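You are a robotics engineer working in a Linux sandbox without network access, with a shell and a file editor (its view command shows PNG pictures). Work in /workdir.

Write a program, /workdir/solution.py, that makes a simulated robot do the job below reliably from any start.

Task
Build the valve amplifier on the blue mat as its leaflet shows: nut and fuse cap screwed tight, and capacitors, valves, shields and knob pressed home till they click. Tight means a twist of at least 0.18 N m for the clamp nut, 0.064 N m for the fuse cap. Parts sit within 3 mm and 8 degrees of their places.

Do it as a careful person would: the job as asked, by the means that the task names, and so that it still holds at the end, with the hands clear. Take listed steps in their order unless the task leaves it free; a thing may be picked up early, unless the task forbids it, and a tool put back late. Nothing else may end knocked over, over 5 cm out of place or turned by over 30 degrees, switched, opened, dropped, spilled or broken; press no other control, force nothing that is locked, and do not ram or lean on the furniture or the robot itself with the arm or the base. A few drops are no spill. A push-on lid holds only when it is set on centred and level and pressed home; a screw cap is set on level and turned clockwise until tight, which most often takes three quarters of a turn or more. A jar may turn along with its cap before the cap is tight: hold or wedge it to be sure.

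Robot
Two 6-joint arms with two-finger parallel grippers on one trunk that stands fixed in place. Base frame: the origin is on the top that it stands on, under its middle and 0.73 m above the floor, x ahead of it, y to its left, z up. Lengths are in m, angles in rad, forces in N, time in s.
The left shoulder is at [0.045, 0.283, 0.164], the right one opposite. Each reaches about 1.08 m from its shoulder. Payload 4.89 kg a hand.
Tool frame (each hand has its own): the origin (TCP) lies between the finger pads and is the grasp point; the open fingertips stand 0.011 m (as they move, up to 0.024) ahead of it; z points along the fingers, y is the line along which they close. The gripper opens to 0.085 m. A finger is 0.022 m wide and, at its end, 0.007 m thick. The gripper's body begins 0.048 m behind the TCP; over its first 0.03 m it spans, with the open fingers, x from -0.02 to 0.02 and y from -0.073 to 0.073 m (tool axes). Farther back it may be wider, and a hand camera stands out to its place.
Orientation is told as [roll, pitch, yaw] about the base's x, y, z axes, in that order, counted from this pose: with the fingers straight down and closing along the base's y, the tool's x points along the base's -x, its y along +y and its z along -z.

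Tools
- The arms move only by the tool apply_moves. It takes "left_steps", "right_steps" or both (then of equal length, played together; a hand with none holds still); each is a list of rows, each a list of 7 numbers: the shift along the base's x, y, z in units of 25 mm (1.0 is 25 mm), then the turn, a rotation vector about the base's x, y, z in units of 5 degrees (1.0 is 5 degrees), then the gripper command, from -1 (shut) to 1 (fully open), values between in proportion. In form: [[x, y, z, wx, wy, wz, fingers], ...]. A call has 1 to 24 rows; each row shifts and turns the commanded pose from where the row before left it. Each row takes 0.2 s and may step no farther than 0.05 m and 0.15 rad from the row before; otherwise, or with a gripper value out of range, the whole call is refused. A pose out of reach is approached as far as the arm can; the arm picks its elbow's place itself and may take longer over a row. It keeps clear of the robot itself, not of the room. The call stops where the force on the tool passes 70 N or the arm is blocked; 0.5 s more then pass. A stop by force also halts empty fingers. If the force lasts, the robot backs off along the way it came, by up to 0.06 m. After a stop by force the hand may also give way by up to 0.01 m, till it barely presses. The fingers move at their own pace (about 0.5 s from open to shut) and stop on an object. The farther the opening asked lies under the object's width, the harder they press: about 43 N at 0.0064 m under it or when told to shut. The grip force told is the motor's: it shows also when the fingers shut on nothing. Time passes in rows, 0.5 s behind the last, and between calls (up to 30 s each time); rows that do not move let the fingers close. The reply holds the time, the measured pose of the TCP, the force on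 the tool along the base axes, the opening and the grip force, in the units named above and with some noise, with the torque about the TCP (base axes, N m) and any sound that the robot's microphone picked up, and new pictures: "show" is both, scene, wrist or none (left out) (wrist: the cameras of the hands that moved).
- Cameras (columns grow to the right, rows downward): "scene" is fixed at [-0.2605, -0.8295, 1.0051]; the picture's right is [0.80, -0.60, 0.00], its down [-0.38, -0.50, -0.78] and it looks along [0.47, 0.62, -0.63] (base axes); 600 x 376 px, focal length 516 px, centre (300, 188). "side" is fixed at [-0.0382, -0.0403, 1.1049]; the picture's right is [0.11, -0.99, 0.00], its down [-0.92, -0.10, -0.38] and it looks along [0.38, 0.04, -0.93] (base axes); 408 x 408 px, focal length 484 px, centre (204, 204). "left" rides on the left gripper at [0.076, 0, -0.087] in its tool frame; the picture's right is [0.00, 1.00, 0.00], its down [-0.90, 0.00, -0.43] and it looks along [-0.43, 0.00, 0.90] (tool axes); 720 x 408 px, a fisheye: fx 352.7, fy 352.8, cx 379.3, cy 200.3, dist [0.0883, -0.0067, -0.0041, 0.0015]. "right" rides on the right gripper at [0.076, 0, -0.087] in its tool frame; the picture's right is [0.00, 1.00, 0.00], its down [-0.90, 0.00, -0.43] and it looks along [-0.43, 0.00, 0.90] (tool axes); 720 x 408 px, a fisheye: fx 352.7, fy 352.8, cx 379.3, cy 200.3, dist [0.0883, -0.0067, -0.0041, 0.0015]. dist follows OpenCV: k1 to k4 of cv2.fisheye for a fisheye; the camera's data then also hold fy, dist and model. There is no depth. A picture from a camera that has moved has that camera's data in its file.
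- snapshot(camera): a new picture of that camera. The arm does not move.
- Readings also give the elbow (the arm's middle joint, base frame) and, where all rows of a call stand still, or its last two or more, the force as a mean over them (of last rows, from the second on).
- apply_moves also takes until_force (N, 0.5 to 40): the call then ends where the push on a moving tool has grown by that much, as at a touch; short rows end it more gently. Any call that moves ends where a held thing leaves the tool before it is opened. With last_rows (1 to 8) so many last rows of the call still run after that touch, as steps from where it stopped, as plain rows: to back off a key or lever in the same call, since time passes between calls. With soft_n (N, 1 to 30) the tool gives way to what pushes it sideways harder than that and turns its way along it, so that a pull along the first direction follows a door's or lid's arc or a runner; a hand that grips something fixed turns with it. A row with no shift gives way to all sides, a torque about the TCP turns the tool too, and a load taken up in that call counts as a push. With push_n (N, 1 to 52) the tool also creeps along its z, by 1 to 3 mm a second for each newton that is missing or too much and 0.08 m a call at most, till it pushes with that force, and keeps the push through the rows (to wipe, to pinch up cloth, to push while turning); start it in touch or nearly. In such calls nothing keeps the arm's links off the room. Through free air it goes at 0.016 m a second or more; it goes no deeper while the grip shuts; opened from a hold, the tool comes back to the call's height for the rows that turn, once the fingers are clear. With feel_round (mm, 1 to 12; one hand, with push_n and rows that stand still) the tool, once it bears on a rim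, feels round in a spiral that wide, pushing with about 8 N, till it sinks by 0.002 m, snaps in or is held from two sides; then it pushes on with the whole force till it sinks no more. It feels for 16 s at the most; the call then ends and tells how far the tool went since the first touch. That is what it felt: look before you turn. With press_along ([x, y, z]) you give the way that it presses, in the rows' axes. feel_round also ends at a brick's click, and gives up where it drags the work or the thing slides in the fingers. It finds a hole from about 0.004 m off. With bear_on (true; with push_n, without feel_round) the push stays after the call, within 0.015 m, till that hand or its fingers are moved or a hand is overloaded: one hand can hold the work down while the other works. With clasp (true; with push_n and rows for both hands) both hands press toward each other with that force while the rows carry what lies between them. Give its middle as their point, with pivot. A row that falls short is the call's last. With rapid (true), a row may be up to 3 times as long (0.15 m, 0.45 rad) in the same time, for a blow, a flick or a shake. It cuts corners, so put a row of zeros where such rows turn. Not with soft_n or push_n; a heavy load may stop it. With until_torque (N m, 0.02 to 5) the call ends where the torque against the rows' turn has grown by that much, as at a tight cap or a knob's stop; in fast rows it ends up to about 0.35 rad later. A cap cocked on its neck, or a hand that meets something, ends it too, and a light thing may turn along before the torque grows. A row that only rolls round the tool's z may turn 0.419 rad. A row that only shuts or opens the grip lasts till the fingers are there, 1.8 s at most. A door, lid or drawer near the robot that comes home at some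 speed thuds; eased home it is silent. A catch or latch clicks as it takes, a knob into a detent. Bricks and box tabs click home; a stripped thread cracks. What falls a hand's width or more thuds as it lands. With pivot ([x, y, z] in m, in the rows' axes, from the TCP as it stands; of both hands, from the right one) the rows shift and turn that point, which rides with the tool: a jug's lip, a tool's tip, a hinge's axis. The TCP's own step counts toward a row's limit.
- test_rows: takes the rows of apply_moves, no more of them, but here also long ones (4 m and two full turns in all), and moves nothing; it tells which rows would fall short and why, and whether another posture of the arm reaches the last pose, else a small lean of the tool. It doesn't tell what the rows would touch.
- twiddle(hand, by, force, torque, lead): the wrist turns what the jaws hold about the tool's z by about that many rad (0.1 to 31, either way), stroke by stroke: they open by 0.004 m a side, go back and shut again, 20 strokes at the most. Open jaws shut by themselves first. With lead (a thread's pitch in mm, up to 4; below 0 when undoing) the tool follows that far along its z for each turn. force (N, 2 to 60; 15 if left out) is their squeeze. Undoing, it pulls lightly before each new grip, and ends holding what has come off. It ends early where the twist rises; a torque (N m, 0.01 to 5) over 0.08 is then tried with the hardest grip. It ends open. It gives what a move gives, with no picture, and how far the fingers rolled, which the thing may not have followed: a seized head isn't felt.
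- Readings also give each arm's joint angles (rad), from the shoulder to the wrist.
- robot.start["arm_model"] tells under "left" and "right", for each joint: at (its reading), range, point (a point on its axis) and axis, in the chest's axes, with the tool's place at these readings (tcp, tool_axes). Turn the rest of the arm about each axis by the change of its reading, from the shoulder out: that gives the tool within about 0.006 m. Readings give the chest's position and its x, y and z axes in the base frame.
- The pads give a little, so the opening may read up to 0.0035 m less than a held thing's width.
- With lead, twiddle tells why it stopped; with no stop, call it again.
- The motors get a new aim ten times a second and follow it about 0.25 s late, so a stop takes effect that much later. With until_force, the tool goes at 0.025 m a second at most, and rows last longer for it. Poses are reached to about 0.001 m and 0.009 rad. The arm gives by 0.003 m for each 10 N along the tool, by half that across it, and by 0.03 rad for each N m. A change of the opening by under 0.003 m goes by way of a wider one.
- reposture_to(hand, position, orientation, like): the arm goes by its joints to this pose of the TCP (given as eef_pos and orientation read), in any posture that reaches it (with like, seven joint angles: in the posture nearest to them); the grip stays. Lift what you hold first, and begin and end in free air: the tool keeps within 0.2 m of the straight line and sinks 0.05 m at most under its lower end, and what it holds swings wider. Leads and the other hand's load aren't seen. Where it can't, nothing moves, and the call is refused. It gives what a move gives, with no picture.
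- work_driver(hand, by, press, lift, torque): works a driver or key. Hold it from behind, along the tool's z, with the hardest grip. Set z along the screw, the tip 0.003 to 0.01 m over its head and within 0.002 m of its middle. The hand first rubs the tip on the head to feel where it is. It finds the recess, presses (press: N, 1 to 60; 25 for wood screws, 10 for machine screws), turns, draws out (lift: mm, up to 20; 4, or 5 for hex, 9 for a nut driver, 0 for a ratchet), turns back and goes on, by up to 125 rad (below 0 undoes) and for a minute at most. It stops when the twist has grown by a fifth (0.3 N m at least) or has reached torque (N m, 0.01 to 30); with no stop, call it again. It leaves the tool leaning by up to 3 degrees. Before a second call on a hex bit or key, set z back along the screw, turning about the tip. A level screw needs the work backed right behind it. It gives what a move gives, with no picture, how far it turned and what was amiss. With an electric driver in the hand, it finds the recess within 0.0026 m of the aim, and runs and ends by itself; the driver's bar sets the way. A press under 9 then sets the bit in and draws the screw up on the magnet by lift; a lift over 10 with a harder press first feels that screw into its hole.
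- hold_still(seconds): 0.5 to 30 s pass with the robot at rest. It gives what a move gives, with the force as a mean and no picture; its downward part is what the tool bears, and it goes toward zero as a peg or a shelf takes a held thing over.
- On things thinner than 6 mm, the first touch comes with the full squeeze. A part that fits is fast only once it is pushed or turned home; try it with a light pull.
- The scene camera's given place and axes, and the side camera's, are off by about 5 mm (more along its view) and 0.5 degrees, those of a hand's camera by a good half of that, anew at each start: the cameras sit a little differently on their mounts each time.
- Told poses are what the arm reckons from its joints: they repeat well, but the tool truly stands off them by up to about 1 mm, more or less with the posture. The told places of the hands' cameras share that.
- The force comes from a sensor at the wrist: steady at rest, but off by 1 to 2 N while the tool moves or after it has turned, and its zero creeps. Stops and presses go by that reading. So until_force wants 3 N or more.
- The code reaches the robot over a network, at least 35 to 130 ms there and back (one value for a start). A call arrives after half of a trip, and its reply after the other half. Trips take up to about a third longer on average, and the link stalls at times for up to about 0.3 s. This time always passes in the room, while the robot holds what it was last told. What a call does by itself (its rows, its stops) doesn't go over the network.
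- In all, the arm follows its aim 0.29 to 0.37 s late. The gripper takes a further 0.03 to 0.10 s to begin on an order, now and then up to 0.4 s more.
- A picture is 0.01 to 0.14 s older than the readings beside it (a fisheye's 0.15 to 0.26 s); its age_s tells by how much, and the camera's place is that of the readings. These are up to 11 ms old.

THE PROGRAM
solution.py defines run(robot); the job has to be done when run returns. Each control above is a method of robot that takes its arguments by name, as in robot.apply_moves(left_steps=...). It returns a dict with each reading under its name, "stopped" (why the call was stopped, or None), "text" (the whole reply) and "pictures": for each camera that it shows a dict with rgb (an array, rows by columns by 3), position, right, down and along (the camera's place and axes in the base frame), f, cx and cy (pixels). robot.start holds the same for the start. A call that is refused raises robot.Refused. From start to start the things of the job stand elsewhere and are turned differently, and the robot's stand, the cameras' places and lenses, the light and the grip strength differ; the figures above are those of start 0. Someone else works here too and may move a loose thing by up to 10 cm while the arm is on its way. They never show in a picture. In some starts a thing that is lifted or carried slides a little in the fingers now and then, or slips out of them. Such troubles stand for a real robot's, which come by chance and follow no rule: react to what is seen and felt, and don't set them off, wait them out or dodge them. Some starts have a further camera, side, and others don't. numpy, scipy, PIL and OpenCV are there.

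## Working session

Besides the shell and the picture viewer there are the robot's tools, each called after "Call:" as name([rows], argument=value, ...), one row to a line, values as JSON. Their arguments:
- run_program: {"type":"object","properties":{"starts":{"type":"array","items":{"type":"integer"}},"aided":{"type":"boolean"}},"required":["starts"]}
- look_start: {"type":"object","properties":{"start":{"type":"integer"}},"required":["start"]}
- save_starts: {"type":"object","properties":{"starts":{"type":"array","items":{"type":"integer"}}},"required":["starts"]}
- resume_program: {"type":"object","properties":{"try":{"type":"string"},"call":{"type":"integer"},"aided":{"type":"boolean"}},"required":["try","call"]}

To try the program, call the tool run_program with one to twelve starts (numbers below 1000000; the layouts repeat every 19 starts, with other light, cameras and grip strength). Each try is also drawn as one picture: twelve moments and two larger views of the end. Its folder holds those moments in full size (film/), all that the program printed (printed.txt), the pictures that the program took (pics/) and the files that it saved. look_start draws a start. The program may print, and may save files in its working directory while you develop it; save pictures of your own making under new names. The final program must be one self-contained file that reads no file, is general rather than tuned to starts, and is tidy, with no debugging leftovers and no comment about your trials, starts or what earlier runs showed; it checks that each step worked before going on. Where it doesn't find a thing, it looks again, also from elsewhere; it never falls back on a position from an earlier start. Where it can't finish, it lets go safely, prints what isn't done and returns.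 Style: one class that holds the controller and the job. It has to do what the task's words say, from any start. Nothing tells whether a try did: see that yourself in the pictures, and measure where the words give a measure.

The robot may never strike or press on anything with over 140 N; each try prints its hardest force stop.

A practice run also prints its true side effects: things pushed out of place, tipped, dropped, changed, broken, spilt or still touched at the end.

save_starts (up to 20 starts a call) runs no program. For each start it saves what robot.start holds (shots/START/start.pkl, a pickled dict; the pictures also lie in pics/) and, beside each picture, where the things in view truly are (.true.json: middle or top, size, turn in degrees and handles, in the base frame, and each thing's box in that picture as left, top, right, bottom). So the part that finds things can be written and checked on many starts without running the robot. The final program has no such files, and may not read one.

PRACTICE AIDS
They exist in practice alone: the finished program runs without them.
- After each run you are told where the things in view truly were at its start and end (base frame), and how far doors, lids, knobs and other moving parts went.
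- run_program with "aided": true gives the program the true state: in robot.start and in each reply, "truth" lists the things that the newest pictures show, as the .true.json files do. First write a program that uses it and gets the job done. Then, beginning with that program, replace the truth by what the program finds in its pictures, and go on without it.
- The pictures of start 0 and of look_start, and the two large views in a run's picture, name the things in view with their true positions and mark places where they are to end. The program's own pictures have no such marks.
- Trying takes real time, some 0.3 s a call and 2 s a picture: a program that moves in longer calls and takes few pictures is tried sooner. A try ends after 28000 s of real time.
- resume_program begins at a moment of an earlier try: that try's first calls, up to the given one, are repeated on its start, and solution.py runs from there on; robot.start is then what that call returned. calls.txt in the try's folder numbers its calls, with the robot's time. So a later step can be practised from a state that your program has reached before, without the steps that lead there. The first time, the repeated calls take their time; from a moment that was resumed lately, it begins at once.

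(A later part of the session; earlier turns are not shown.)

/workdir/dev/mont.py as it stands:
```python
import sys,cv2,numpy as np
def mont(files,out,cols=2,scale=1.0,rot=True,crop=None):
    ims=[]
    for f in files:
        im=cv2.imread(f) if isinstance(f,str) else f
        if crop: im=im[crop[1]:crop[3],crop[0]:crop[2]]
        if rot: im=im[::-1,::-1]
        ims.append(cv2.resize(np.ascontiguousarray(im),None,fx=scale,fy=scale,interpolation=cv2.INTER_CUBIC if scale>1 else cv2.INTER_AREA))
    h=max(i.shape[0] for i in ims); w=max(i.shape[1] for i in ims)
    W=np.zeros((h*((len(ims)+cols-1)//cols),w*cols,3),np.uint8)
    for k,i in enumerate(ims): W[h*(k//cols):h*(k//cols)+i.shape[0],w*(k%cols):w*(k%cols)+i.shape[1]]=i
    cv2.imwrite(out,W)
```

View /workdir/pics/a.png

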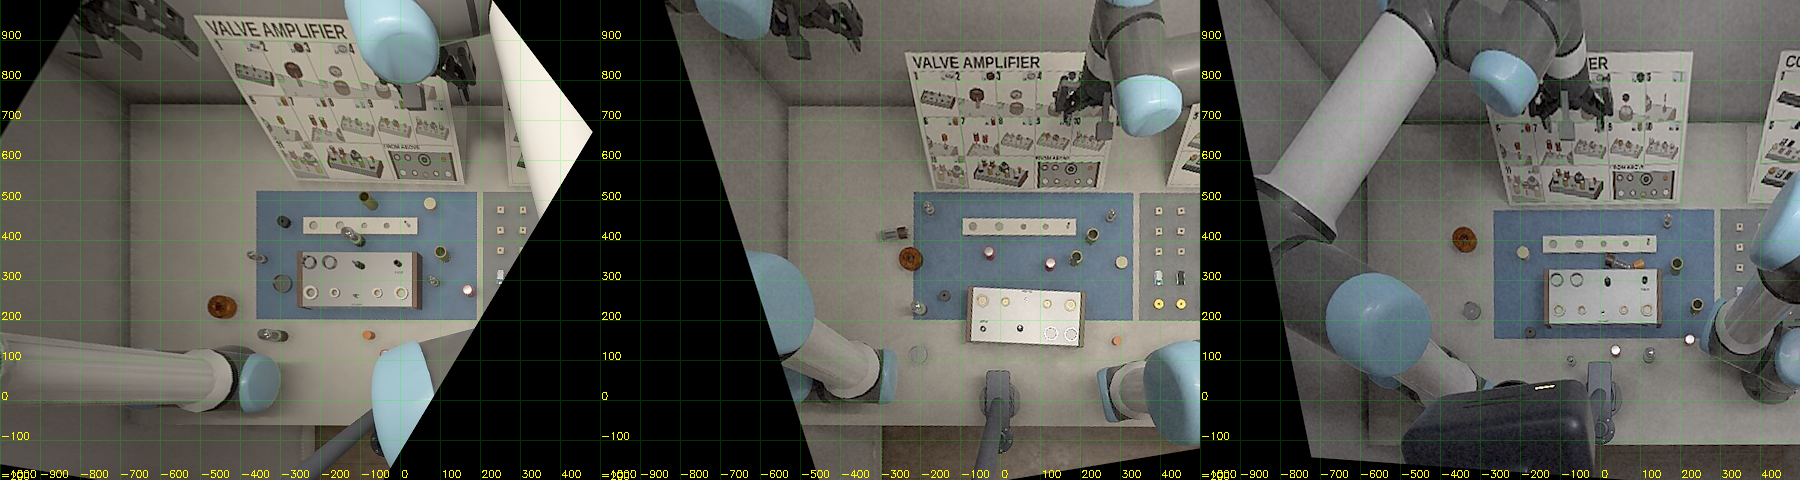

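```bash
cd /workdir
mkdir -p dev/src; cat > dev/build.sh <<'E'
#!/bin/bash
cd /workdir; cat dev/src/*.py > dev/core.py; cat dev/core.py "$@" > solution.py; python3 -c "import ast;ast.parse(open('solution.py').read())"
E
chmod +x dev/build.sh
cat > dev/src/00_head.py <<'E'
"""Builds the valve amplifier on the blue mat, in the order of its leaflet.

Lengths are in metres and angles in radians unless a table says otherwise.
A pose is [x, y, z, roll, pitch, yaw] of a tool, as the robot tells it.
"""
import itertools
from types import SimpleNamespace as Record

import cv2
import numpy as np
from scipy import ndimage
from scipy.optimize import least_squares
from scipy.spatial.transform import Rotation

MM = 0.001
UP = np.array([0.0, 0.0, 1.0])
HANDS = ("right", "left")
OTHER = {"right": "left", "left": "right"}
INWARD = {"right": 1.0, "left": -1.0}
FULL_OPENING = 0.085
CAMERA_PLACE = np.array([0.076, 0.0, -0.087])
CAMERA_ALONG = np.array([-0.43, 0.0, 0.903])

# The bench, measured from the middle of the blue mat.
MAT_HALF = np.array([0.16, 0.275])
MAT_TOP = 0.002
LEFT_WALL, FAR_WALL, NEAR_EDGE = 0.585, 0.37, -0.42
LEAFLET_FOOT, LEAFLET_SLOPE, LEAFLET_TOP = 0.155, 0.47, 0.27
LOOSE_TOP = 0.085

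E
cat > dev/src/10_geom.py <<'E'

def unit(v):
    return v / (np.linalg.norm(v, axis=-1, keepdims=True) + 1e-12)


def wrap(angle):
    return (angle + np.pi) % (2 * np.pi) - np.pi


def heading(angle):
    """The level unit vector at this angle."""
    return np.stack([np.cos(angle), np.sin(angle), np.zeros_like(angle)], -1)


def yawed(angle):
    return Rotation.from_rotvec(angle * UP).as_matrix()


def tool_axes(pose):
    """The tool's axes as the columns of a matrix, for one pose or a list of them."""
    return Rotation.from_euler("xyz", np.asarray(pose)[..., 3:]).as_matrix() * [-1.0, 1.0, -1.0]


def pose_with(point, place, yaw, pitch=0.0):
    """The pose that brings a point of the tool frame to a place in the base frame."""
    pose = np.array([0.0, 0.0, 0.0, 0.0, pitch, yaw])
    pose[:3] = place - tool_axes(pose) @ point
    return pose


def shifted(pose, by):
    return np.concatenate([pose[:3] + by, pose[3:]])


def between(start, goal, step=0.04, turn=0.14):
    """Poses in even steps from start to goal, both included."""
    way = goal - start
    count = max(np.linalg.norm(way[:3]) / step, (np.hypot(way[4], way[5]) + abs(way[3])) / turn, 1)
    return np.linspace(start, goal, int(np.ceil(count)) + 1)


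def fingertip(opening):
    """How far the fingertips stand ahead of the TCP: they swing on an arc."""
    return np.sqrt(0.0571 ** 2 - (opening / 2 - 0.0049) ** 2) - 0.0328


def hand_spheres(opening):
    """The hand as spheres [x, y, z, radius] in the tool frame."""
    half, tip = opening / 2 / MM, fingertip(opening) / MM
    knuckle, crank = np.array([half + 22, tip - 50]), np.array([57, -58 - 0.5 * half])
    spheres = [(0, 0, -64, 18), (55, 0, -112, 11), (-42, 0, -92, 17), (-42, 0, -108, 17),
               (0, 0, -122, 42), (0, 0, -160, 42)]
    for side in (-1, 1):
        for x, back in itertools.product((-11, -4, 4, 11), (0, 7, 17, 27, 37)):
            spheres += [(x, side * (half + out), tip - back, 0) for out in (0, 13 if back else 7)]
        for x in (-7, 7):
            spheres.append((x, side * (half + 11), tip - 48, 11))
            spheres += [(x, side * y, z, 12) for y, z in np.linspace(knuckle, crank, 4)]
        spheres += [(0, side * 24, -76, 19), (84, side * 8, -96, 19)]
    return np.array(spheres) * MM


def box_gap(points, middle, axes, half):
    """Signed distance of points from a box."""
    q = np.abs((points - middle) @ axes) - half
    return np.linalg.norm(np.maximum(q, 0), axis=-1) + np.minimum(q.max(-1), 0)


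def cylinder_gap(points, foot, axis, radius, length):
    """Signed distance of points from a cylinder with flat ends."""
    d = points - foot
    along = d @ axis
    out = np.sqrt(np.maximum((d * d).sum(-1) - along ** 2, 0)) - radius
    beyond = np.abs(along - length / 2) - length / 2
    return np.hypot(np.maximum(out, 0), np.maximum(beyond, 0)) + np.minimum(np.maximum(out, beyond), 0)


def capsule_gap(points, a, b, radius):
    """Signed distance of points from a capsule; a and b broadcast against the points."""
    way, d = b - a, points - a
    share = np.clip((d * way).sum(-1) / (way * way).sum(-1), 0, 1)
    return np.linalg.norm(d - share[..., None] * way, axis=-1) - radius


def mast_gap(points):
    """Distance from the mast between the arms: its foot, its plate and its pole."""
    return np.minimum.reduce([
        cylinder_gap(points, np.zeros(3), UP, 0.049, 0.09),
        box_gap(points, np.array([-0.012, 0.0, 0.097]), np.eye(3), np.array([0.092, 0.025, 0.01])),
        capsule_gap(points, np.array([0.0, 0.0, 0.1]), np.array([-0.2, 0.0, 0.9]), 0.02)])


def lens_radius(angle, k):
    a2 = angle * angle
    return angle * (1 + a2 * (k[0] + a2 * (k[1] + a2 * (k[2] + a2 * k[3]))))


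def project(view, points):
    """Pixels of points of the base frame in a hand camera's picture."""
    q = (points - view.place) @ view.axes
    off = np.hypot(q[..., 0], q[..., 1]) + 1e-9
    scale = lens_radius(np.minimum(np.arctan2(off, q[..., 2]), 1.5), view.dist) / off
    return q[..., :2] * scale[..., None] * view.focal + view.centre


def rays(view, pixels):
    """Unit directions in the base frame along which these pixels look."""
    m = (pixels - view.centre) / view.focal
    angles = np.linspace(0, 1.5, 300)
    angle = np.interp(np.linalg.norm(m, axis=-1), lens_radius(angles, view.dist), angles)[..., None]
    return np.concatenate([unit(m) * np.sin(angle), np.cos(angle)], -1) @ view.axes.T


def sample(image, pixels):
    """Interpolated values of an image at an array of pixels; zero outside it."""
    flat = pixels.reshape(-1, 2).astype(np.float32)
    width = min(max(len(flat), 1), 2048)
    grid = np.zeros((len(flat) // width + 1, width, 2), np.float32)
    grid.reshape(-1, 2)[:len(flat)] = flat
    values = cv2.remap(image, grid, None, cv2.INTER_LINEAR)
    return values.reshape((-1,) + image.shape[2:])[:len(flat)].reshape(pixels.shape[:-1] + image.shape[2:])

E
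cat > dev/src/30_class.py <<'E'

class AmplifierBuilder:
    """The controller of both arms, and the job."""

    def __init__(self, robot):
        self.robot = robot
        self.reading = dict(robot.start)
        self.asked = {hand: FULL_OPENING for hand in HANDS}
        self.parked = {hand: None for hand in HANDS}
        self.mount = {hand: np.zeros(6) for hand in HANDS}
        self.views = []
        self.sounds = []
        self.parts = []
        self.mat = self.chassis = self.rack = self.held = None

    # ------------------------------------------------------------------ the arms and the room

    def pose(self, hand):
        return np.array([*self.reading[hand + "_eef_pos"], *self.reading[hand + "_orientation"]])

    def opening(self, hand):
        return self.reading[hand + "_gripper_width"]

    def arm_base(self, hand):
        return np.add(self.robot.start["arm_model"][hand]["point"][0], self.robot.start["chest position"])

    def posture(self, hand, poses):
        """The arm's links as capsules, its wrist's roll, and whether its joints allow each pose."""
        model = self.robot.start["arm_model"][hand]
        upper, fore, shoulder_out, wrist_out, wrist_link, tool_length = 0.425, 0.392, 0.138, 0.127, 0.1, 0.242
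        base, axes = self.arm_base(hand), tool_axes(poses)
        along = axes[:, :, 2]
        wrist = poses[:, :3] - tool_length * along
        d = wrist - base
        distance = np.maximum(np.hypot(d[:, 0], d[:, 1]), wrist_out)
        azimuth = np.arctan2(d[:, 1], d[:, 0]) - INWARD[hand] * np.arcsin(wrist_out / distance)
        out, across = heading(azimuth), heading(azimuth + np.pi / 2)
        inward = INWARD[hand] * across
        link = unit(np.cross(along, across))
        end = wrist - wrist_link * link - wrist_out * inward
        reach, rise = ((end - base) * out).sum(1), end[:, 2] - base[2]
        bend = np.arccos(np.clip((reach ** 2 + rise ** 2 - upper ** 2 - fore ** 2) / (2 * upper * fore), -1, 1))
        lean = np.arctan2(reach, rise) - np.arctan2(fore * np.sin(bend), upper + fore * np.cos(bend))
        roll = np.arctan2(-(axes[:, :, 1] * link).sum(1), -(axes[:, :, 0] * link).sum(1))
        allowed = (distance > wrist_out + 0.04) & (bend > 0.4) & (np.abs((along * across).sum(1)) < 0.93)
        for angle, joint in ((lean, 1), (bend, 3), (roll, 6)):
            allowed &= (angle > model["range"][joint][0] + 0.08) & (angle < model["range"][joint][1] - 0.08)
        elbow = base + upper * (np.sin(lean)[:, None] * out + np.cos(lean)[:, None] * UP)
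        hub = np.broadcast_to(base, elbow.shape)
        links = [(hub - 0.16 * UP, hub + 0.02 * UP, 0.07),
                 (hub, hub + 0.158 * inward, 0.063),
                 (hub + shoulder_out * inward, elbow + shoulder_out * inward, 0.053),
                 (elbow + 0.02 * inward, elbow + 0.15 * inward, 0.062),
                 (elbow, end, 0.045),
                 (end - 0.015 * inward, end + wrist_out * inward, 0.043),
                 (wrist - 0.12 * link, wrist, 0.043),
                 (wrist - 0.02 * along, wrist + 0.06 * along, 0.043)]
        return Record(links=links, roll=roll, allowed=allowed)

    def room_gap(self, points):
        """Distance from the walls and from the leaflets that lean behind the mats."""
        if self.mat is None:
            return np.ones(points.shape[:-1])
        x, y, z = np.moveaxis((points - self.mat.middle) @ self.mat.axes, -1, 0)
        leaflet = np.maximum((LEAFLET_FOOT + LEAFLET_SLOPE * z - x) / np.hypot(1, LEAFLET_SLOPE), z - LEAFLET_TOP)
        return np.minimum.reduce([LEFT_WALL - y, FAR_WALL - x, leaflet])

    def body_clearance(self, hand, poses, spheres, idle_pose=None):
        """For each pose, the least gap of arm and hand from the room and from the robot itself."""
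        poses = np.atleast_2d(poses)
        posture = self.posture(hand, poses)
        points = [poses[:, None, :3] + np.einsum("nij,kj->nki", tool_axes(poses), spheres[:, :3])]
        radii = [spheres[:, 3]]
        for a, b, radius in posture.links[:1:-1]:
            count = int(np.linalg.norm(b[0] - a[0]) / 0.05) + 2
            points.append(np.linspace(a, b, count, axis=1))
            radii.append(np.full(count, radius))
        near_hand = sum(len(r) for r in radii[:3])
        points, radii = np.concatenate(points, 1), np.concatenate(radii)
        idle_pose = self.pose(OTHER[hand]) if idle_pose is None else idle_pose
        gaps = [self.room_gap(points), mast_gap(points)]
        gaps += [capsule_gap(points, *link) for link in self.posture(OTHER[hand], idle_pose[None]).links]
        gaps.append(capsule_gap(points, idle_pose[:3] - 0.04 * tool_axes(idle_pose)[:, 2],
                                idle_pose[:3] - 0.11 * tool_axes(idle_pose)[:, 2], 0.1))
        gap = np.minimum.reduce(gaps)
        for a, b, radius in posture.links[:5]:
            own = capsule_gap(points[:, :near_hand], a[:, None], b[:, None], radius)
            gap[:, :near_hand] = np.minimum(gap[:, :near_hand], own)
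        gap[:, len(spheres):] = np.minimum(gap[:, len(spheres):], points[:, len(spheres):, 2] - LOOSE_TOP)
        return np.where(posture.allowed, (gap - radii).min(1), -1.0)

    def things_gap(self, points, but=None):
        """Distance from the chassis, the rack and every known part but one."""
        gap = np.ones(points.shape[:-1])
        for part in self.parts:
            if part is not but and part.foot is not None:
                gap = np.minimum(gap, cylinder_gap(points, part.foot, part.axis, part.kind.radius, part.kind.height))
        return gap

    def hand_clearance(self, poses, spheres, but=None, floor=-1.0):
        """For each pose, the least gap of the hand from the things on the bench and from a floor."""
        poses = np.atleast_2d(poses)
        points = poses[:, None, :3] + np.einsum("nij,kj->nki", tool_axes(poses), spheres[:, :3])
        return (np.minimum(self.things_gap(points, but), points[..., 2] - floor) - spheres[:, 3]).min(1)

    def loaded_spheres(self, hand):
        """The hand as it is now, with what it holds."""
        return hand_spheres(self.opening(hand))

    # ------------------------------------------------------------------ moving

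    def note(self, reply):
        """Keeps a reply's readings and sounds; tells why the call was stopped, if it was."""
        self.reading.update(reply)
        self.sounds += [str(value) for name, value in reply.items() if "sound" in name or "heard" in name]
        return reply["stopped"]

    def rows(self, hand, poses):
        """The rows that lead through these poses, the first of which is where the hand stands."""
        turns = Rotation.from_euler("xyz", poses[:, 3:])
        grip = np.full(len(poses) - 1, np.clip(2 * self.asked[hand] / FULL_OPENING - 1, -1, 1))
        return np.column_stack([np.diff(poses[:, :3], axis=0) / 0.025,
                                (turns[1:] * turns[:-1].inv()).as_rotvec(degrees=True) / 5, grip]).tolist()

    def follow(self, hand, poses, **options):
        rows = self.rows(hand, poses)
        self.parked[hand] = None
        for first in range(0, len(rows), 24):
            stopped = self.note(self.robot.apply_moves(**{hand + "_steps": rows[first:first + 24]}, **options))
            if stopped:
                return stopped
        return None

    def glide(self, hand, goal, step=0.03, **options):
        """Moves in a straight line; tells why it was stopped, if it was."""
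        start = self.pose(hand)
        goal = np.append(goal[:5], start[5] + wrap(goal[5] - start[5]))
        return self.follow(hand, between(start, goal, step), **options)

    def route(self, hand, goal):
        """A clear way to a pose, above all loose things; None if there is none."""
        start, spheres = self.pose(hand), self.loaded_spheres(hand)
        hubs = [None] + [(x, -INWARD[hand] * y) for x, y in ((0.33, 0.1), (0.3, -0.05), (0.42, 0.27))]
        for hub, height, turns in itertools.product(hubs, (None, 0.0, 0.22, 0.3, 0.4), (0, 1, -1)):
            turn = wrap(goal[5] - start[5]) + 2 * np.pi * turns
            if abs(turn) > 2 * np.pi + 1:
                continue
            end = np.append(goal[:5], start[5] + turn)
            stops = [start, end]
            if height is not None:
                top = max(height, start[2], end[2])
                stops[1:1] = [shifted(pose, (top - pose[2]) * UP) for pose in stops]
            if hub is not None:
                half = len(stops) // 2
                level = (stops[half - 1][2] + stops[half][2]) / 2
                stops[half:half] = [np.array([*hub, level, *pose[3:]]) for pose in (start, end)]
            legs = [between(a, b) for a, b in zip(stops, stops[1:]) if np.abs(b - a).max() > 1e-6]
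            poses = np.concatenate(legs or [between(start, end)])
            posture = self.posture(hand, poses)
            if not posture.allowed[1:].all() or np.abs(np.diff(posture.roll)).max() > 1:
                continue
            fine = np.concatenate([poses[:1], (poses[1:] + poses[:-1]) / 2, poses[1:]])
            gaps = (self.body_clearance(hand, fine, spheres), self.hand_clearance(fine, spheres, floor=LOOSE_TOP))
            if all(gap.min() > min(0.02, gap[0] - 0.002, gap[-1] - 0.002) for gap in gaps):
                return poses
        return None

    def travel(self, hand, goal):
        """Goes to a pose by a clear way; tells whether it got there."""
        poses = self.route(hand, goal)
        if poses is None or self.follow(hand, poses):
            return False
        return np.linalg.norm(self.pose(hand)[:3] - goal[:3]) < 0.01

    def park_pose(self, hand, swing):
        """High over the bench, the upper arm upright and swung inward by this angle."""
        azimuth = INWARD[hand] * swing
        across = azimuth + INWARD[hand] * np.pi / 2
        place = self.arm_base(hand) + 0.38 * heading(azimuth) + 0.127 * heading(across) + 0.48 * UP
        return np.array([*place, 0.0, 0.0, across])

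    def park(self, hand, swing=0.0):
        if self.parked[hand] != swing and self.travel(hand, self.park_pose(hand, swing)):
            self.parked[hand] = swing
        return self.parked[hand] == swing

    # ------------------------------------------------------------------ looking

    def snap(self, hand):
        """A new picture of a hand's camera."""
        picture = self.robot.snapshot(camera=hand)["pictures"][hand]
        view = Record(hand=hand, pose=self.pose(hand), opening=self.opening(hand), rgb=picture["rgb"],
                      told_place=np.array(picture["position"]),
                      told_axes=np.column_stack([picture["right"], picture["down"], picture["along"]]),
                      focal=np.array([picture["f"], picture["fy"]]), dist=picture["dist"],
                      centre=np.array([picture["cx"], picture["cy"]]))
        view.place, view.axes = view.told_place, view.told_axes
        return view

    def look_at(self, hand, target, yaw, distance, leeway=0.8):
        """A picture of a place from about this direction; None if the hand cannot get there."""
        options = itertools.product(np.linspace(-leeway, leeway, 9), (0.0, -0.25, -0.5, 0.2), (1.0, 1.2, 1.45))
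        options = sorted(options, key=lambda o: abs(o[0]) + 1.5 * abs(o[1]) + 3 * o[2])
        poses = np.array([pose_with(CAMERA_PLACE + distance * farther * CAMERA_ALONG, target, yaw + turn, pitch)
                          for turn, pitch, farther in options])
        spheres = hand_spheres(FULL_OPENING)
        clear = self.body_clearance(hand, poses, spheres) > 0.02
        clear &= self.hand_clearance(poses, spheres, floor=LOOSE_TOP - 0.01) > 0.012
        self.asked[hand] = FULL_OPENING
        for pose in poses[clear][:4]:
            if self.travel(hand, pose):
                return self.snap(hand)
        return None

E
cat > dev/collect.py <<'E'

import pickle, time
def run(robot):
    b=AmplifierBuilder(robot); out=[]; T={}
    def tr(r):
        for t in r.get('truth',[]):
            if t['name'] in NAMES: T[t['name'],round(t['centre'][0]/.01),round(t['centre'][1]/.01)]=t
    NAMES=['amplifier chassis','ring transformer','clamp dish','cartridge fuse','clamp nut','fuse cap','can capacitor','small valve','valve shield','large valve','volume knob']
    tr(robot.start); things=list(T.values()); last={}
    snap0=robot.snapshot
    class W:
        start=robot.start; Refused=robot.Refused
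        def __getattr__(s,n): return getattr(robot,n)
        def snapshot(s,**k):
            r=snap0(**k); last['t']=r.get('truth'); return r
    b.robot=W()
    def keep(v,tag,t=None):
        if v is None: print('no view',tag,t and t['centre']); return False
        out.append(dict(vars(v),tag=tag,target=t,truth=last['t'])); return True
    fuse=[t for t in things if t['name']=='cartridge fuse'][0]['centre']
    for h in HANDS:
        b.glide(h,shifted(b.pose(h),np.array([-0.02,0,0.08])))
        if not b.park(h): print('no park',h)
    for h in HANDS: keep(b.snap(h),'park')
    m=np.array([fuse[0]-0.07,fuse[1]+0.11,0]); b.mat=Record(middle=m,axes=np.eye(3))
    ch=[t for t in things if t['name']=='amplifier chassis'][0]
    Q=np.pi/2
    for h,sv in (('left',[(-0.03,0.33,-Q),(-0.05,0.12,-Q),(-0.05,-0.1,-Q),(0.06,0.1,0),(0.0,0.32,Q*0.7)]),
                 ('right',[(0.06,-0.15,0),(-0.05,-0.29,Q),(-0.07,-0.06,Q),(-0.07,0.2,Q),(-0.24,0.12,1.7*Q),(-0.24,-0.15,2.3*Q)])):
        for x,y,yaw in sv: keep(b.look_at(h,m+[x,y,0],yaw,0.34),'survey')
        for yaw in ((1.7,0,-1.7) if h=='left' else (3.2,1.6,0)): keep(b.look_at(h,np.array(ch['centre']),yaw,0.21),'chassis',ch)
        for t in sorted(things,key=lambda t:t['centre'][1]):
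            c=np.array(t['centre'])
            if t is ch or (h=='left')!=(c[1]>0.2 and c[0]>0.25): continue
            y0=np.arctan2(c[1]-0.0,c[0]-0.25)
            for dy in(-0.7,0.7): keep(b.look_at(h,c,y0+dy,0.19),'close',t)
        if not b.park(h): print('no park',h)
    pickle.dump(dict(views=out,things=things,start={k:v for k,v in robot.start.items() if k!='pictures'}),open('data.pkl','wb'))
    print(len(out),b.sounds)
E
dev/build.sh dev/collect.py
```

```text
(no output)
```

Call:
run_program(starts=[22,23,29], aided=true)

```text
start 22: the program ran to its end; ended at 162 s after 98 calls; force stops 0; side effects: none; picture: runs/005_start22/film.png
truly, at the start (base frame, m): amplifier chassis middle [0.225, 0.035, 0.045], turned 172.0 degrees; ring transformer middle [0.297, 0.27, 0.014], turned 35.0 degrees; clamp dish middle [0.211, 0.224, 0.006], turned 175.0 degrees; cartridge fuse middle [0.431, -0.165, 0.022], turned -90.0 degrees; fuse cap middle [0.376, -0.212, 0.015], turned -137.0 degrees; can capacitor middle [0.236, -0.096, 0.023], turned 78.0 degrees; can capacitor middle [0.413, -0.35, 0.023], turned 115.0 degrees; small valve middle [0.397, 0.156, 0.028], turned 46.0 degrees; small valve middle [0.291, 0.154, 0.028], turned 9.0 degrees; valve shield middle [0.351, -0.28, 0.024], turned 46.0 degrees; valve shield middle [0.18, -0.376, 0.022], turned -75.0 degrees; large valve middle [0.347, -0.118, 0.039], turned 143.0 degrees; large valve middle [0.257, -0.184, 0.039], turned 167.0 degrees; volume knob middle [0.289, -0.103, 0.011], turned 171.0 degrees; amplifier leaflet middle [0.63, -0.036, 0.133], turned -87.0 degrees; key switch middle [0.471, -0.39, 0.011], turned -90.0 degrees
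truly, at the end (base frame, m): amplifier chassis middle [0.225, 0.035, 0.045], turned 172.0 degrees; ring transformer middle [0.297, 0.27, 0.014], turned 35.0 degrees; clamp dish middle [0.211, 0.224, 0.006], turned 175.0 degrees; cartridge fuse middle [0.431, -0.165, 0.022], turned -90.0 degrees; clamp nut middle [0.14, 0.185, 0.01], turned 122.0 degrees; fuse cap middle [0.376, -0.212, 0.015], turned -137.0 degrees; can capacitor middle [0.236, -0.096, 0.023], turned 78.0 degrees; can capacitor middle [0.413, -0.35, 0.023], turned 115.0 degrees; small valve middle [0.397, 0.156, 0.028], turned 46.0 degrees; small valve middle [0.291, 0.154, 0.028], turned 9.0 degrees; valve shield middle [0.351, -0.28, 0.024], turned 46.0 degrees; valve shield middle [0.18, -0.376, 0.022], turned -75.0 degrees; large valve middle [0.347, -0.118, 0.039], turned 143.0 degrees; large valve middle [0.257, -0.184, 0.039], turned 167.0 degrees; volume knob middle [0.289, -0.103, 0.011], turned 171.0 degrees
45 []

start 23: the program ran to its end; ended at 173 s after 102 calls; force stops 0; side effects: none; picture: runs/005_start23/film.png
truly, at the start (base frame, m): amplifier chassis middle [0.241, -0.005, 0.046], turned -90.0 degrees; ring transformer middle [0.392, 0.337, 0.014], turned 125.0 degrees; clamp dish middle [0.22, 0.325, 0.005], turned -138.0 degrees; cartridge fuse middle [0.381, -0.115, 0.022], turned -90.0 degrees; clamp nut middle [0.163, 0.175, 0.012], turned 3.0 degrees; fuse cap middle [0.328, -0.091, 0.013], turned -161.0 degrees; can capacitor middle [0.141, -0.214, 0.022], turned -163.0 degrees; can capacitor middle [0.114, -0.034, 0.021], turned -119.0 degrees; small valve middle [0.09, 0.074, 0.026], turned 158.0 degrees; small valve middle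 [0.429, -0.162, 0.028], turned -94.0 degrees; valve shield middle [0.319, -0.183, 0.024], turned -42.0 degrees; valve shield middle [0.221, -0.231, 0.024], turned -16.0 degrees; large valve middle [0.331, -0.041, 0.016], turned -24.0 degrees; large valve middle [0.102, -0.116, 0.037], turned -30.0 degrees; volume knob middle [0.359, 0.193, 0.011], turned 17.0 degrees; amplifier leaflet middle [0.578, 0.018, 0.133], turned -90.0 degrees
truly, at the end (base frame, m): amplifier chassis middle [0.241, -0.005, 0.046], turned -90.0 degrees; ring transformer middle [0.392, 0.337, 0.014], turned 125.0 degrees; clamp dish middle [0.22, 0.325, 0.005], turned -138.0 degrees; cartridge fuse middle [0.381, -0.115, 0.022], turned -90.0 degrees; clamp nut middle [0.163, 0.175, 0.012], turned 3.0 degrees; fuse cap middle [0.328, -0.091, 0.013], turned -161.0 degrees; can capacitor middle [0.141, -0.214, 0.022], turned -163.0 degrees; can capacitor middle [0.114, -0.034, 0.021], turned -119.0 degrees; small valve middle [0.09, 0.074, 0.026], turned 158.0 degrees; small valve middle [0.429, -0.162, 0.028], turned -94.0 degrees; valve shield middle [0.319, -0.183, 0.024], turned -42.0 degrees; valve shield middle [0.221, -0.231, 0.024], turned -16.0 degrees; large valve middle [0.331, -0.041, 0.016], turned -24.0 degrees; large valve middle [0.102, -0.116, 0.037], turned -30.0 degrees; volume knob middle [0.359, 0.193, 0.011], turned 17.0 degrees
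47 []

start 29: the program ran to its end; ended at 162 s after 101 calls; force stops 0; side effects: none; picture: runs/005_start29/film.png
truly, at the start (base frame, m): amplifier chassis middle [0.3, -0.079, 0.046], turned -88.0 degrees; ring transformer middle [0.106, -0.039, 0.014], turned -144.0 degrees; clamp dish middle [0.477, 0.262, 0.005], turned -176.0 degrees; cartridge fuse middle [0.431, -0.165, 0.022], turned -90.0 degrees; clamp nut middle [0.383, 0.12, 0.012], turned 141.0 degrees; fuse cap middle [0.427, -0.346, 0.015], turned -41.0 degrees; can capacitor middle [0.468, -0.203, 0.023], turned 15.0 degrees; can capacitor middle [0.354, -0.278, 0.023], turned 96.0 degrees; small valve middle [0.442, 0.189, 0.028], turned -165.0 degrees; small valve middle [0.386, -0.103, 0.026], turned 52.0 degrees; valve shield middle [0.411, -0.226, 0.024], turned 4.0 degrees; valve shield middle [0.19, -0.141, 0.023], turned -75.0 degrees; large valve middle [0.248, 0.157, 0.039], turned 101.0 degrees; large valve middle [0.448, -0.288, 0.039], turned -86.0 degrees; volume knob middle [0.481, -0.021, 0.011], turned -86.0 degrees; amplifier leaflet middle [0.627, -0.134, 0.133], turned -88.0 degrees
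truly, at the end (base frame, m): amplifier chassis middle [0.3, -0.079, 0.046], turned -88.0 degrees; ring transformer middle [0.106, -0.039, 0.014], turned -144.0 degrees; clamp dish middle [0.477, 0.262, 0.005], turned -176.0 degrees; cartridge fuse middle [0.431, -0.165, 0.022], turned -90.0 degrees; clamp nut middle [0.383, 0.12, 0.012], turned 141.0 degrees; fuse cap middle [0.427, -0.346, 0.015], turned -41.0 degrees; can capacitor middle [0.468, -0.203, 0.023], turned 15.0 degrees; can capacitor middle [0.354, -0.278, 0.023], turned 96.0 degrees; small valve middle [0.442, 0.189, 0.028], turned -165.0 degrees; small valve middle [0.386, -0.103, 0.026], turned 52.0 degrees; valve shield middle [0.411, -0.226, 0.024], turned 4.0 degrees; valve shield middle [0.19, -0.141, 0.023], turned -75.0 degrees; large valve middle [0.248, 0.157, 0.039], turned 101.0 degrees; large valve middle [0.448, -0.288, 0.039], turned -86.0 degrees; volume knob middle [0.481, -0.021, 0.011], turned -86.0 degrees
47 []
```

```bash
ls /workdir/runs/*; df -h /workdir | tail -1
```

```text
/workdir/runs/002_start0:
calls.txt
film
film.png
pics
printed.txt
solution.py

/workdir/runs/003_start19:
calls.txt
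film
film.png
pics
printed.txt
solution.py

/workdir/runs/004_start0:
calls.txt
film
film.png
pics
printed.txt
solution.py

/workdir/runs/005_start22:
calls.txt
data.pkl
film
film.png
pics
printed.txt
solution.py

/workdir/runs/005_start23:
calls.txt
data.pkl
film
film.png
pics
printed.txt
solution.py

/workdir/runs/005_start29:
calls.txt
data.pkl
film
film.png
pics
printed.txt
solution.py
/dev/vda        252G  1.7G   80G   3% /
```

```bash
cd /workdir; cat > dev/data.py <<'E'
import sys,glob,pickle,time,os; sys.path.insert(0,'/workdir/dev')
from mont import *
from core import *
def load(s):
    f=sorted(glob.glob(f'/workdir/runs/*_start{s}/data.pkl'))[-1]
    d=pickle.load(open(f,'rb')); d['views']=[Record(**v) for v in d['views']]
    if 'things' in d:
      for v in d['views']:
        for t in getattr(v,'truth',None) or []:
            if t['name'] in ['amplifier chassis','ring transformer','clamp dish','cartridge fuse','clamp nut','fuse cap','can capacitor','small valve','valve shield','large valve','volume knob'] and not any(u['name']==t['name'] and np.linalg.norm(np.subtract(u['centre'],t['centre']))<0.005 for u in d['things']): d['things'].append(t)
    return d
def bgr(rgb,g=0.65): return np.ascontiguousarray((255*(rgb[...,::-1]/255.)**g).astype('uint8'))
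E
cd dev; python3 -c "
from data import *
d=load(23)
mont([bgr(v.rgb) for v in d['views'] if v.tag!='close'],'../pics/a.png',4,0.68)
"
```

```text
(no output)
```

View /workdir/pics/a.png

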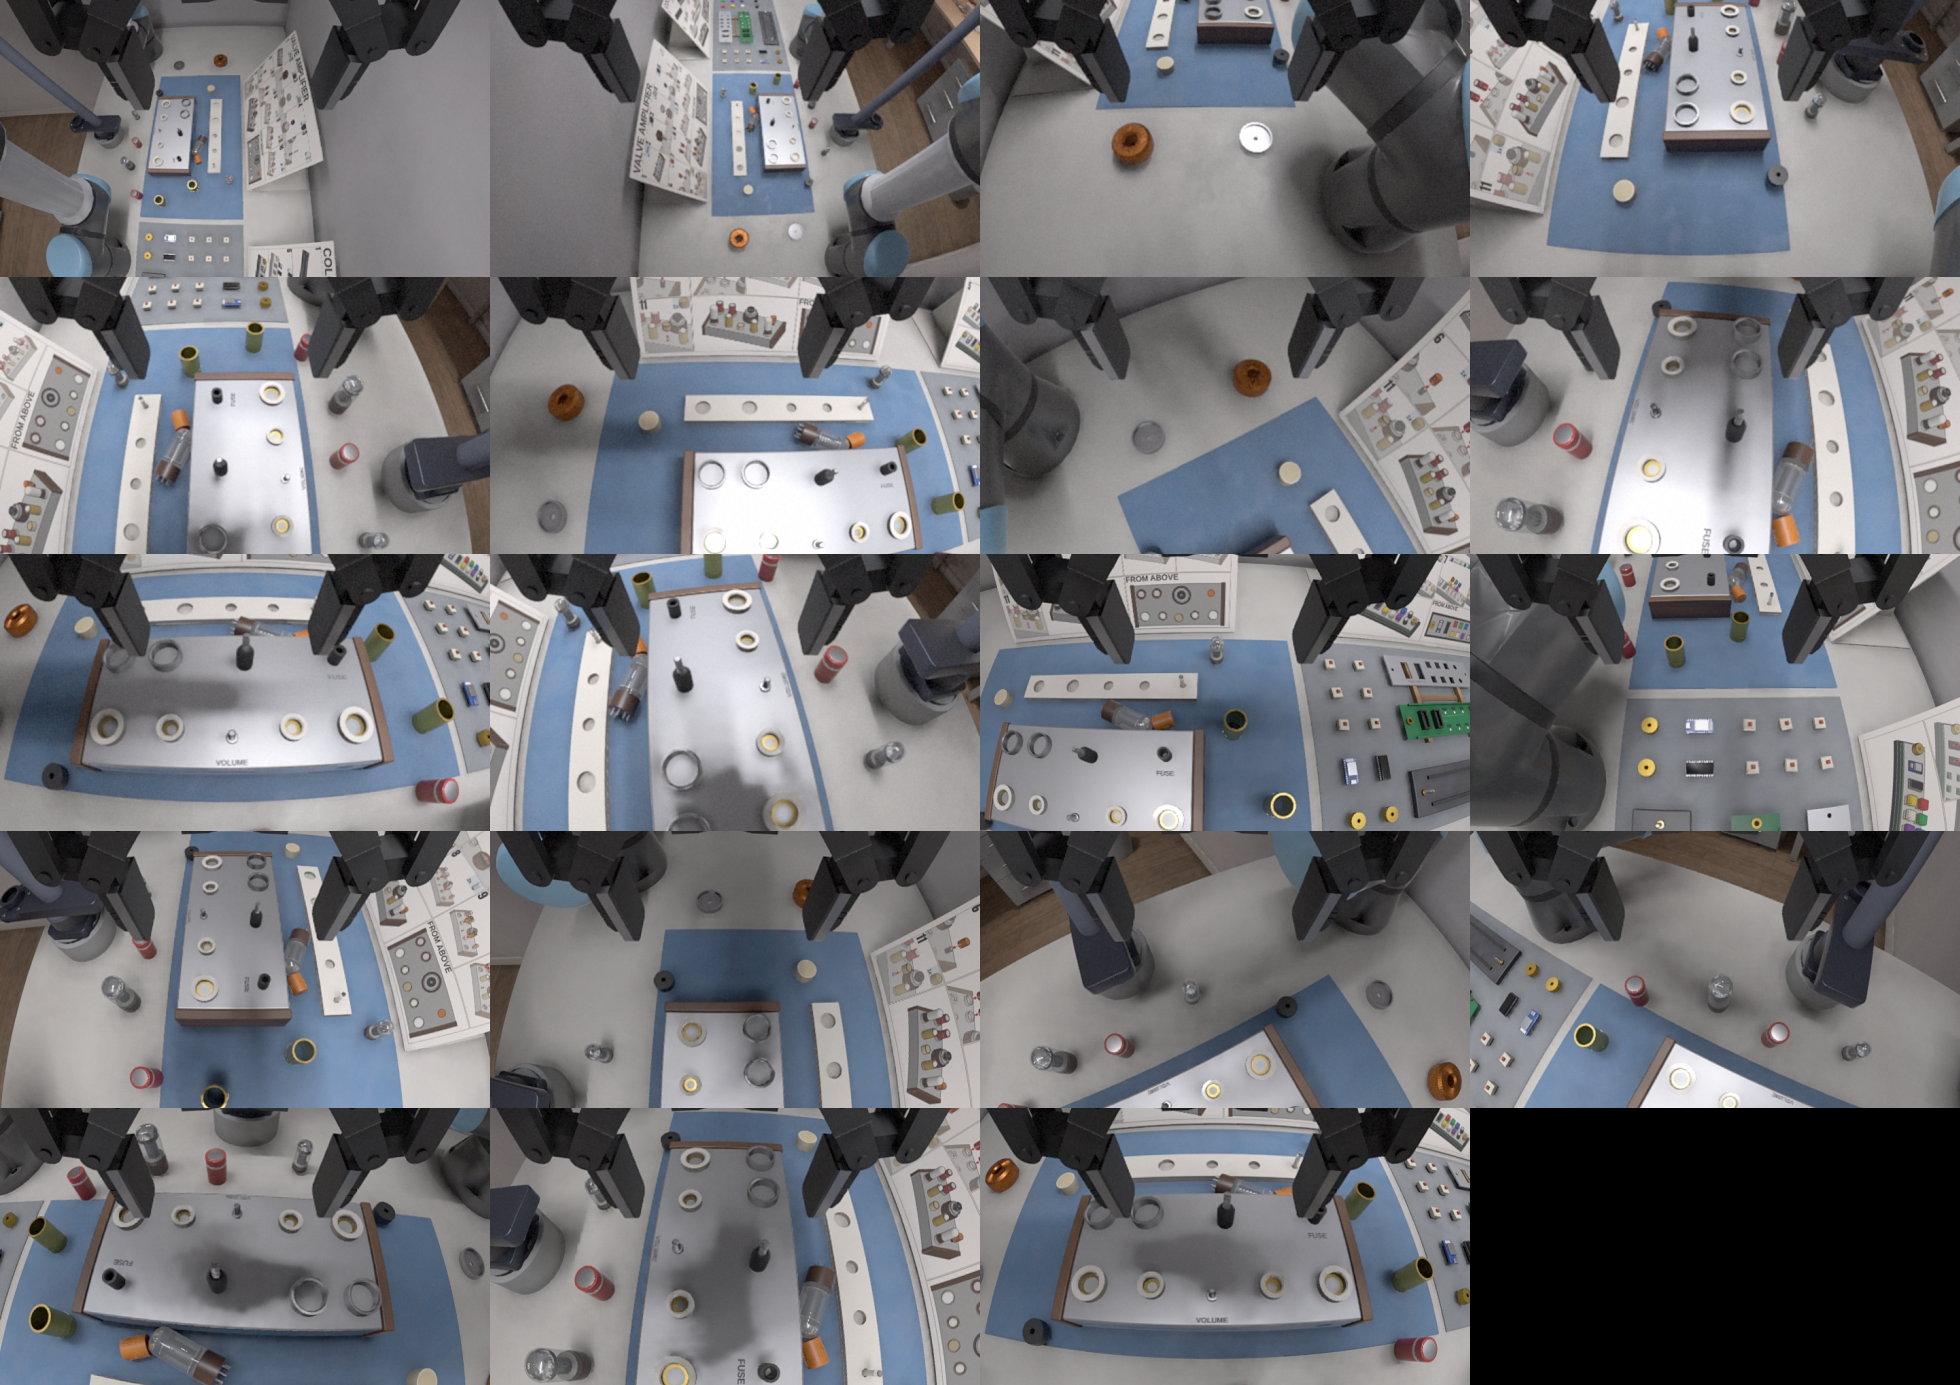

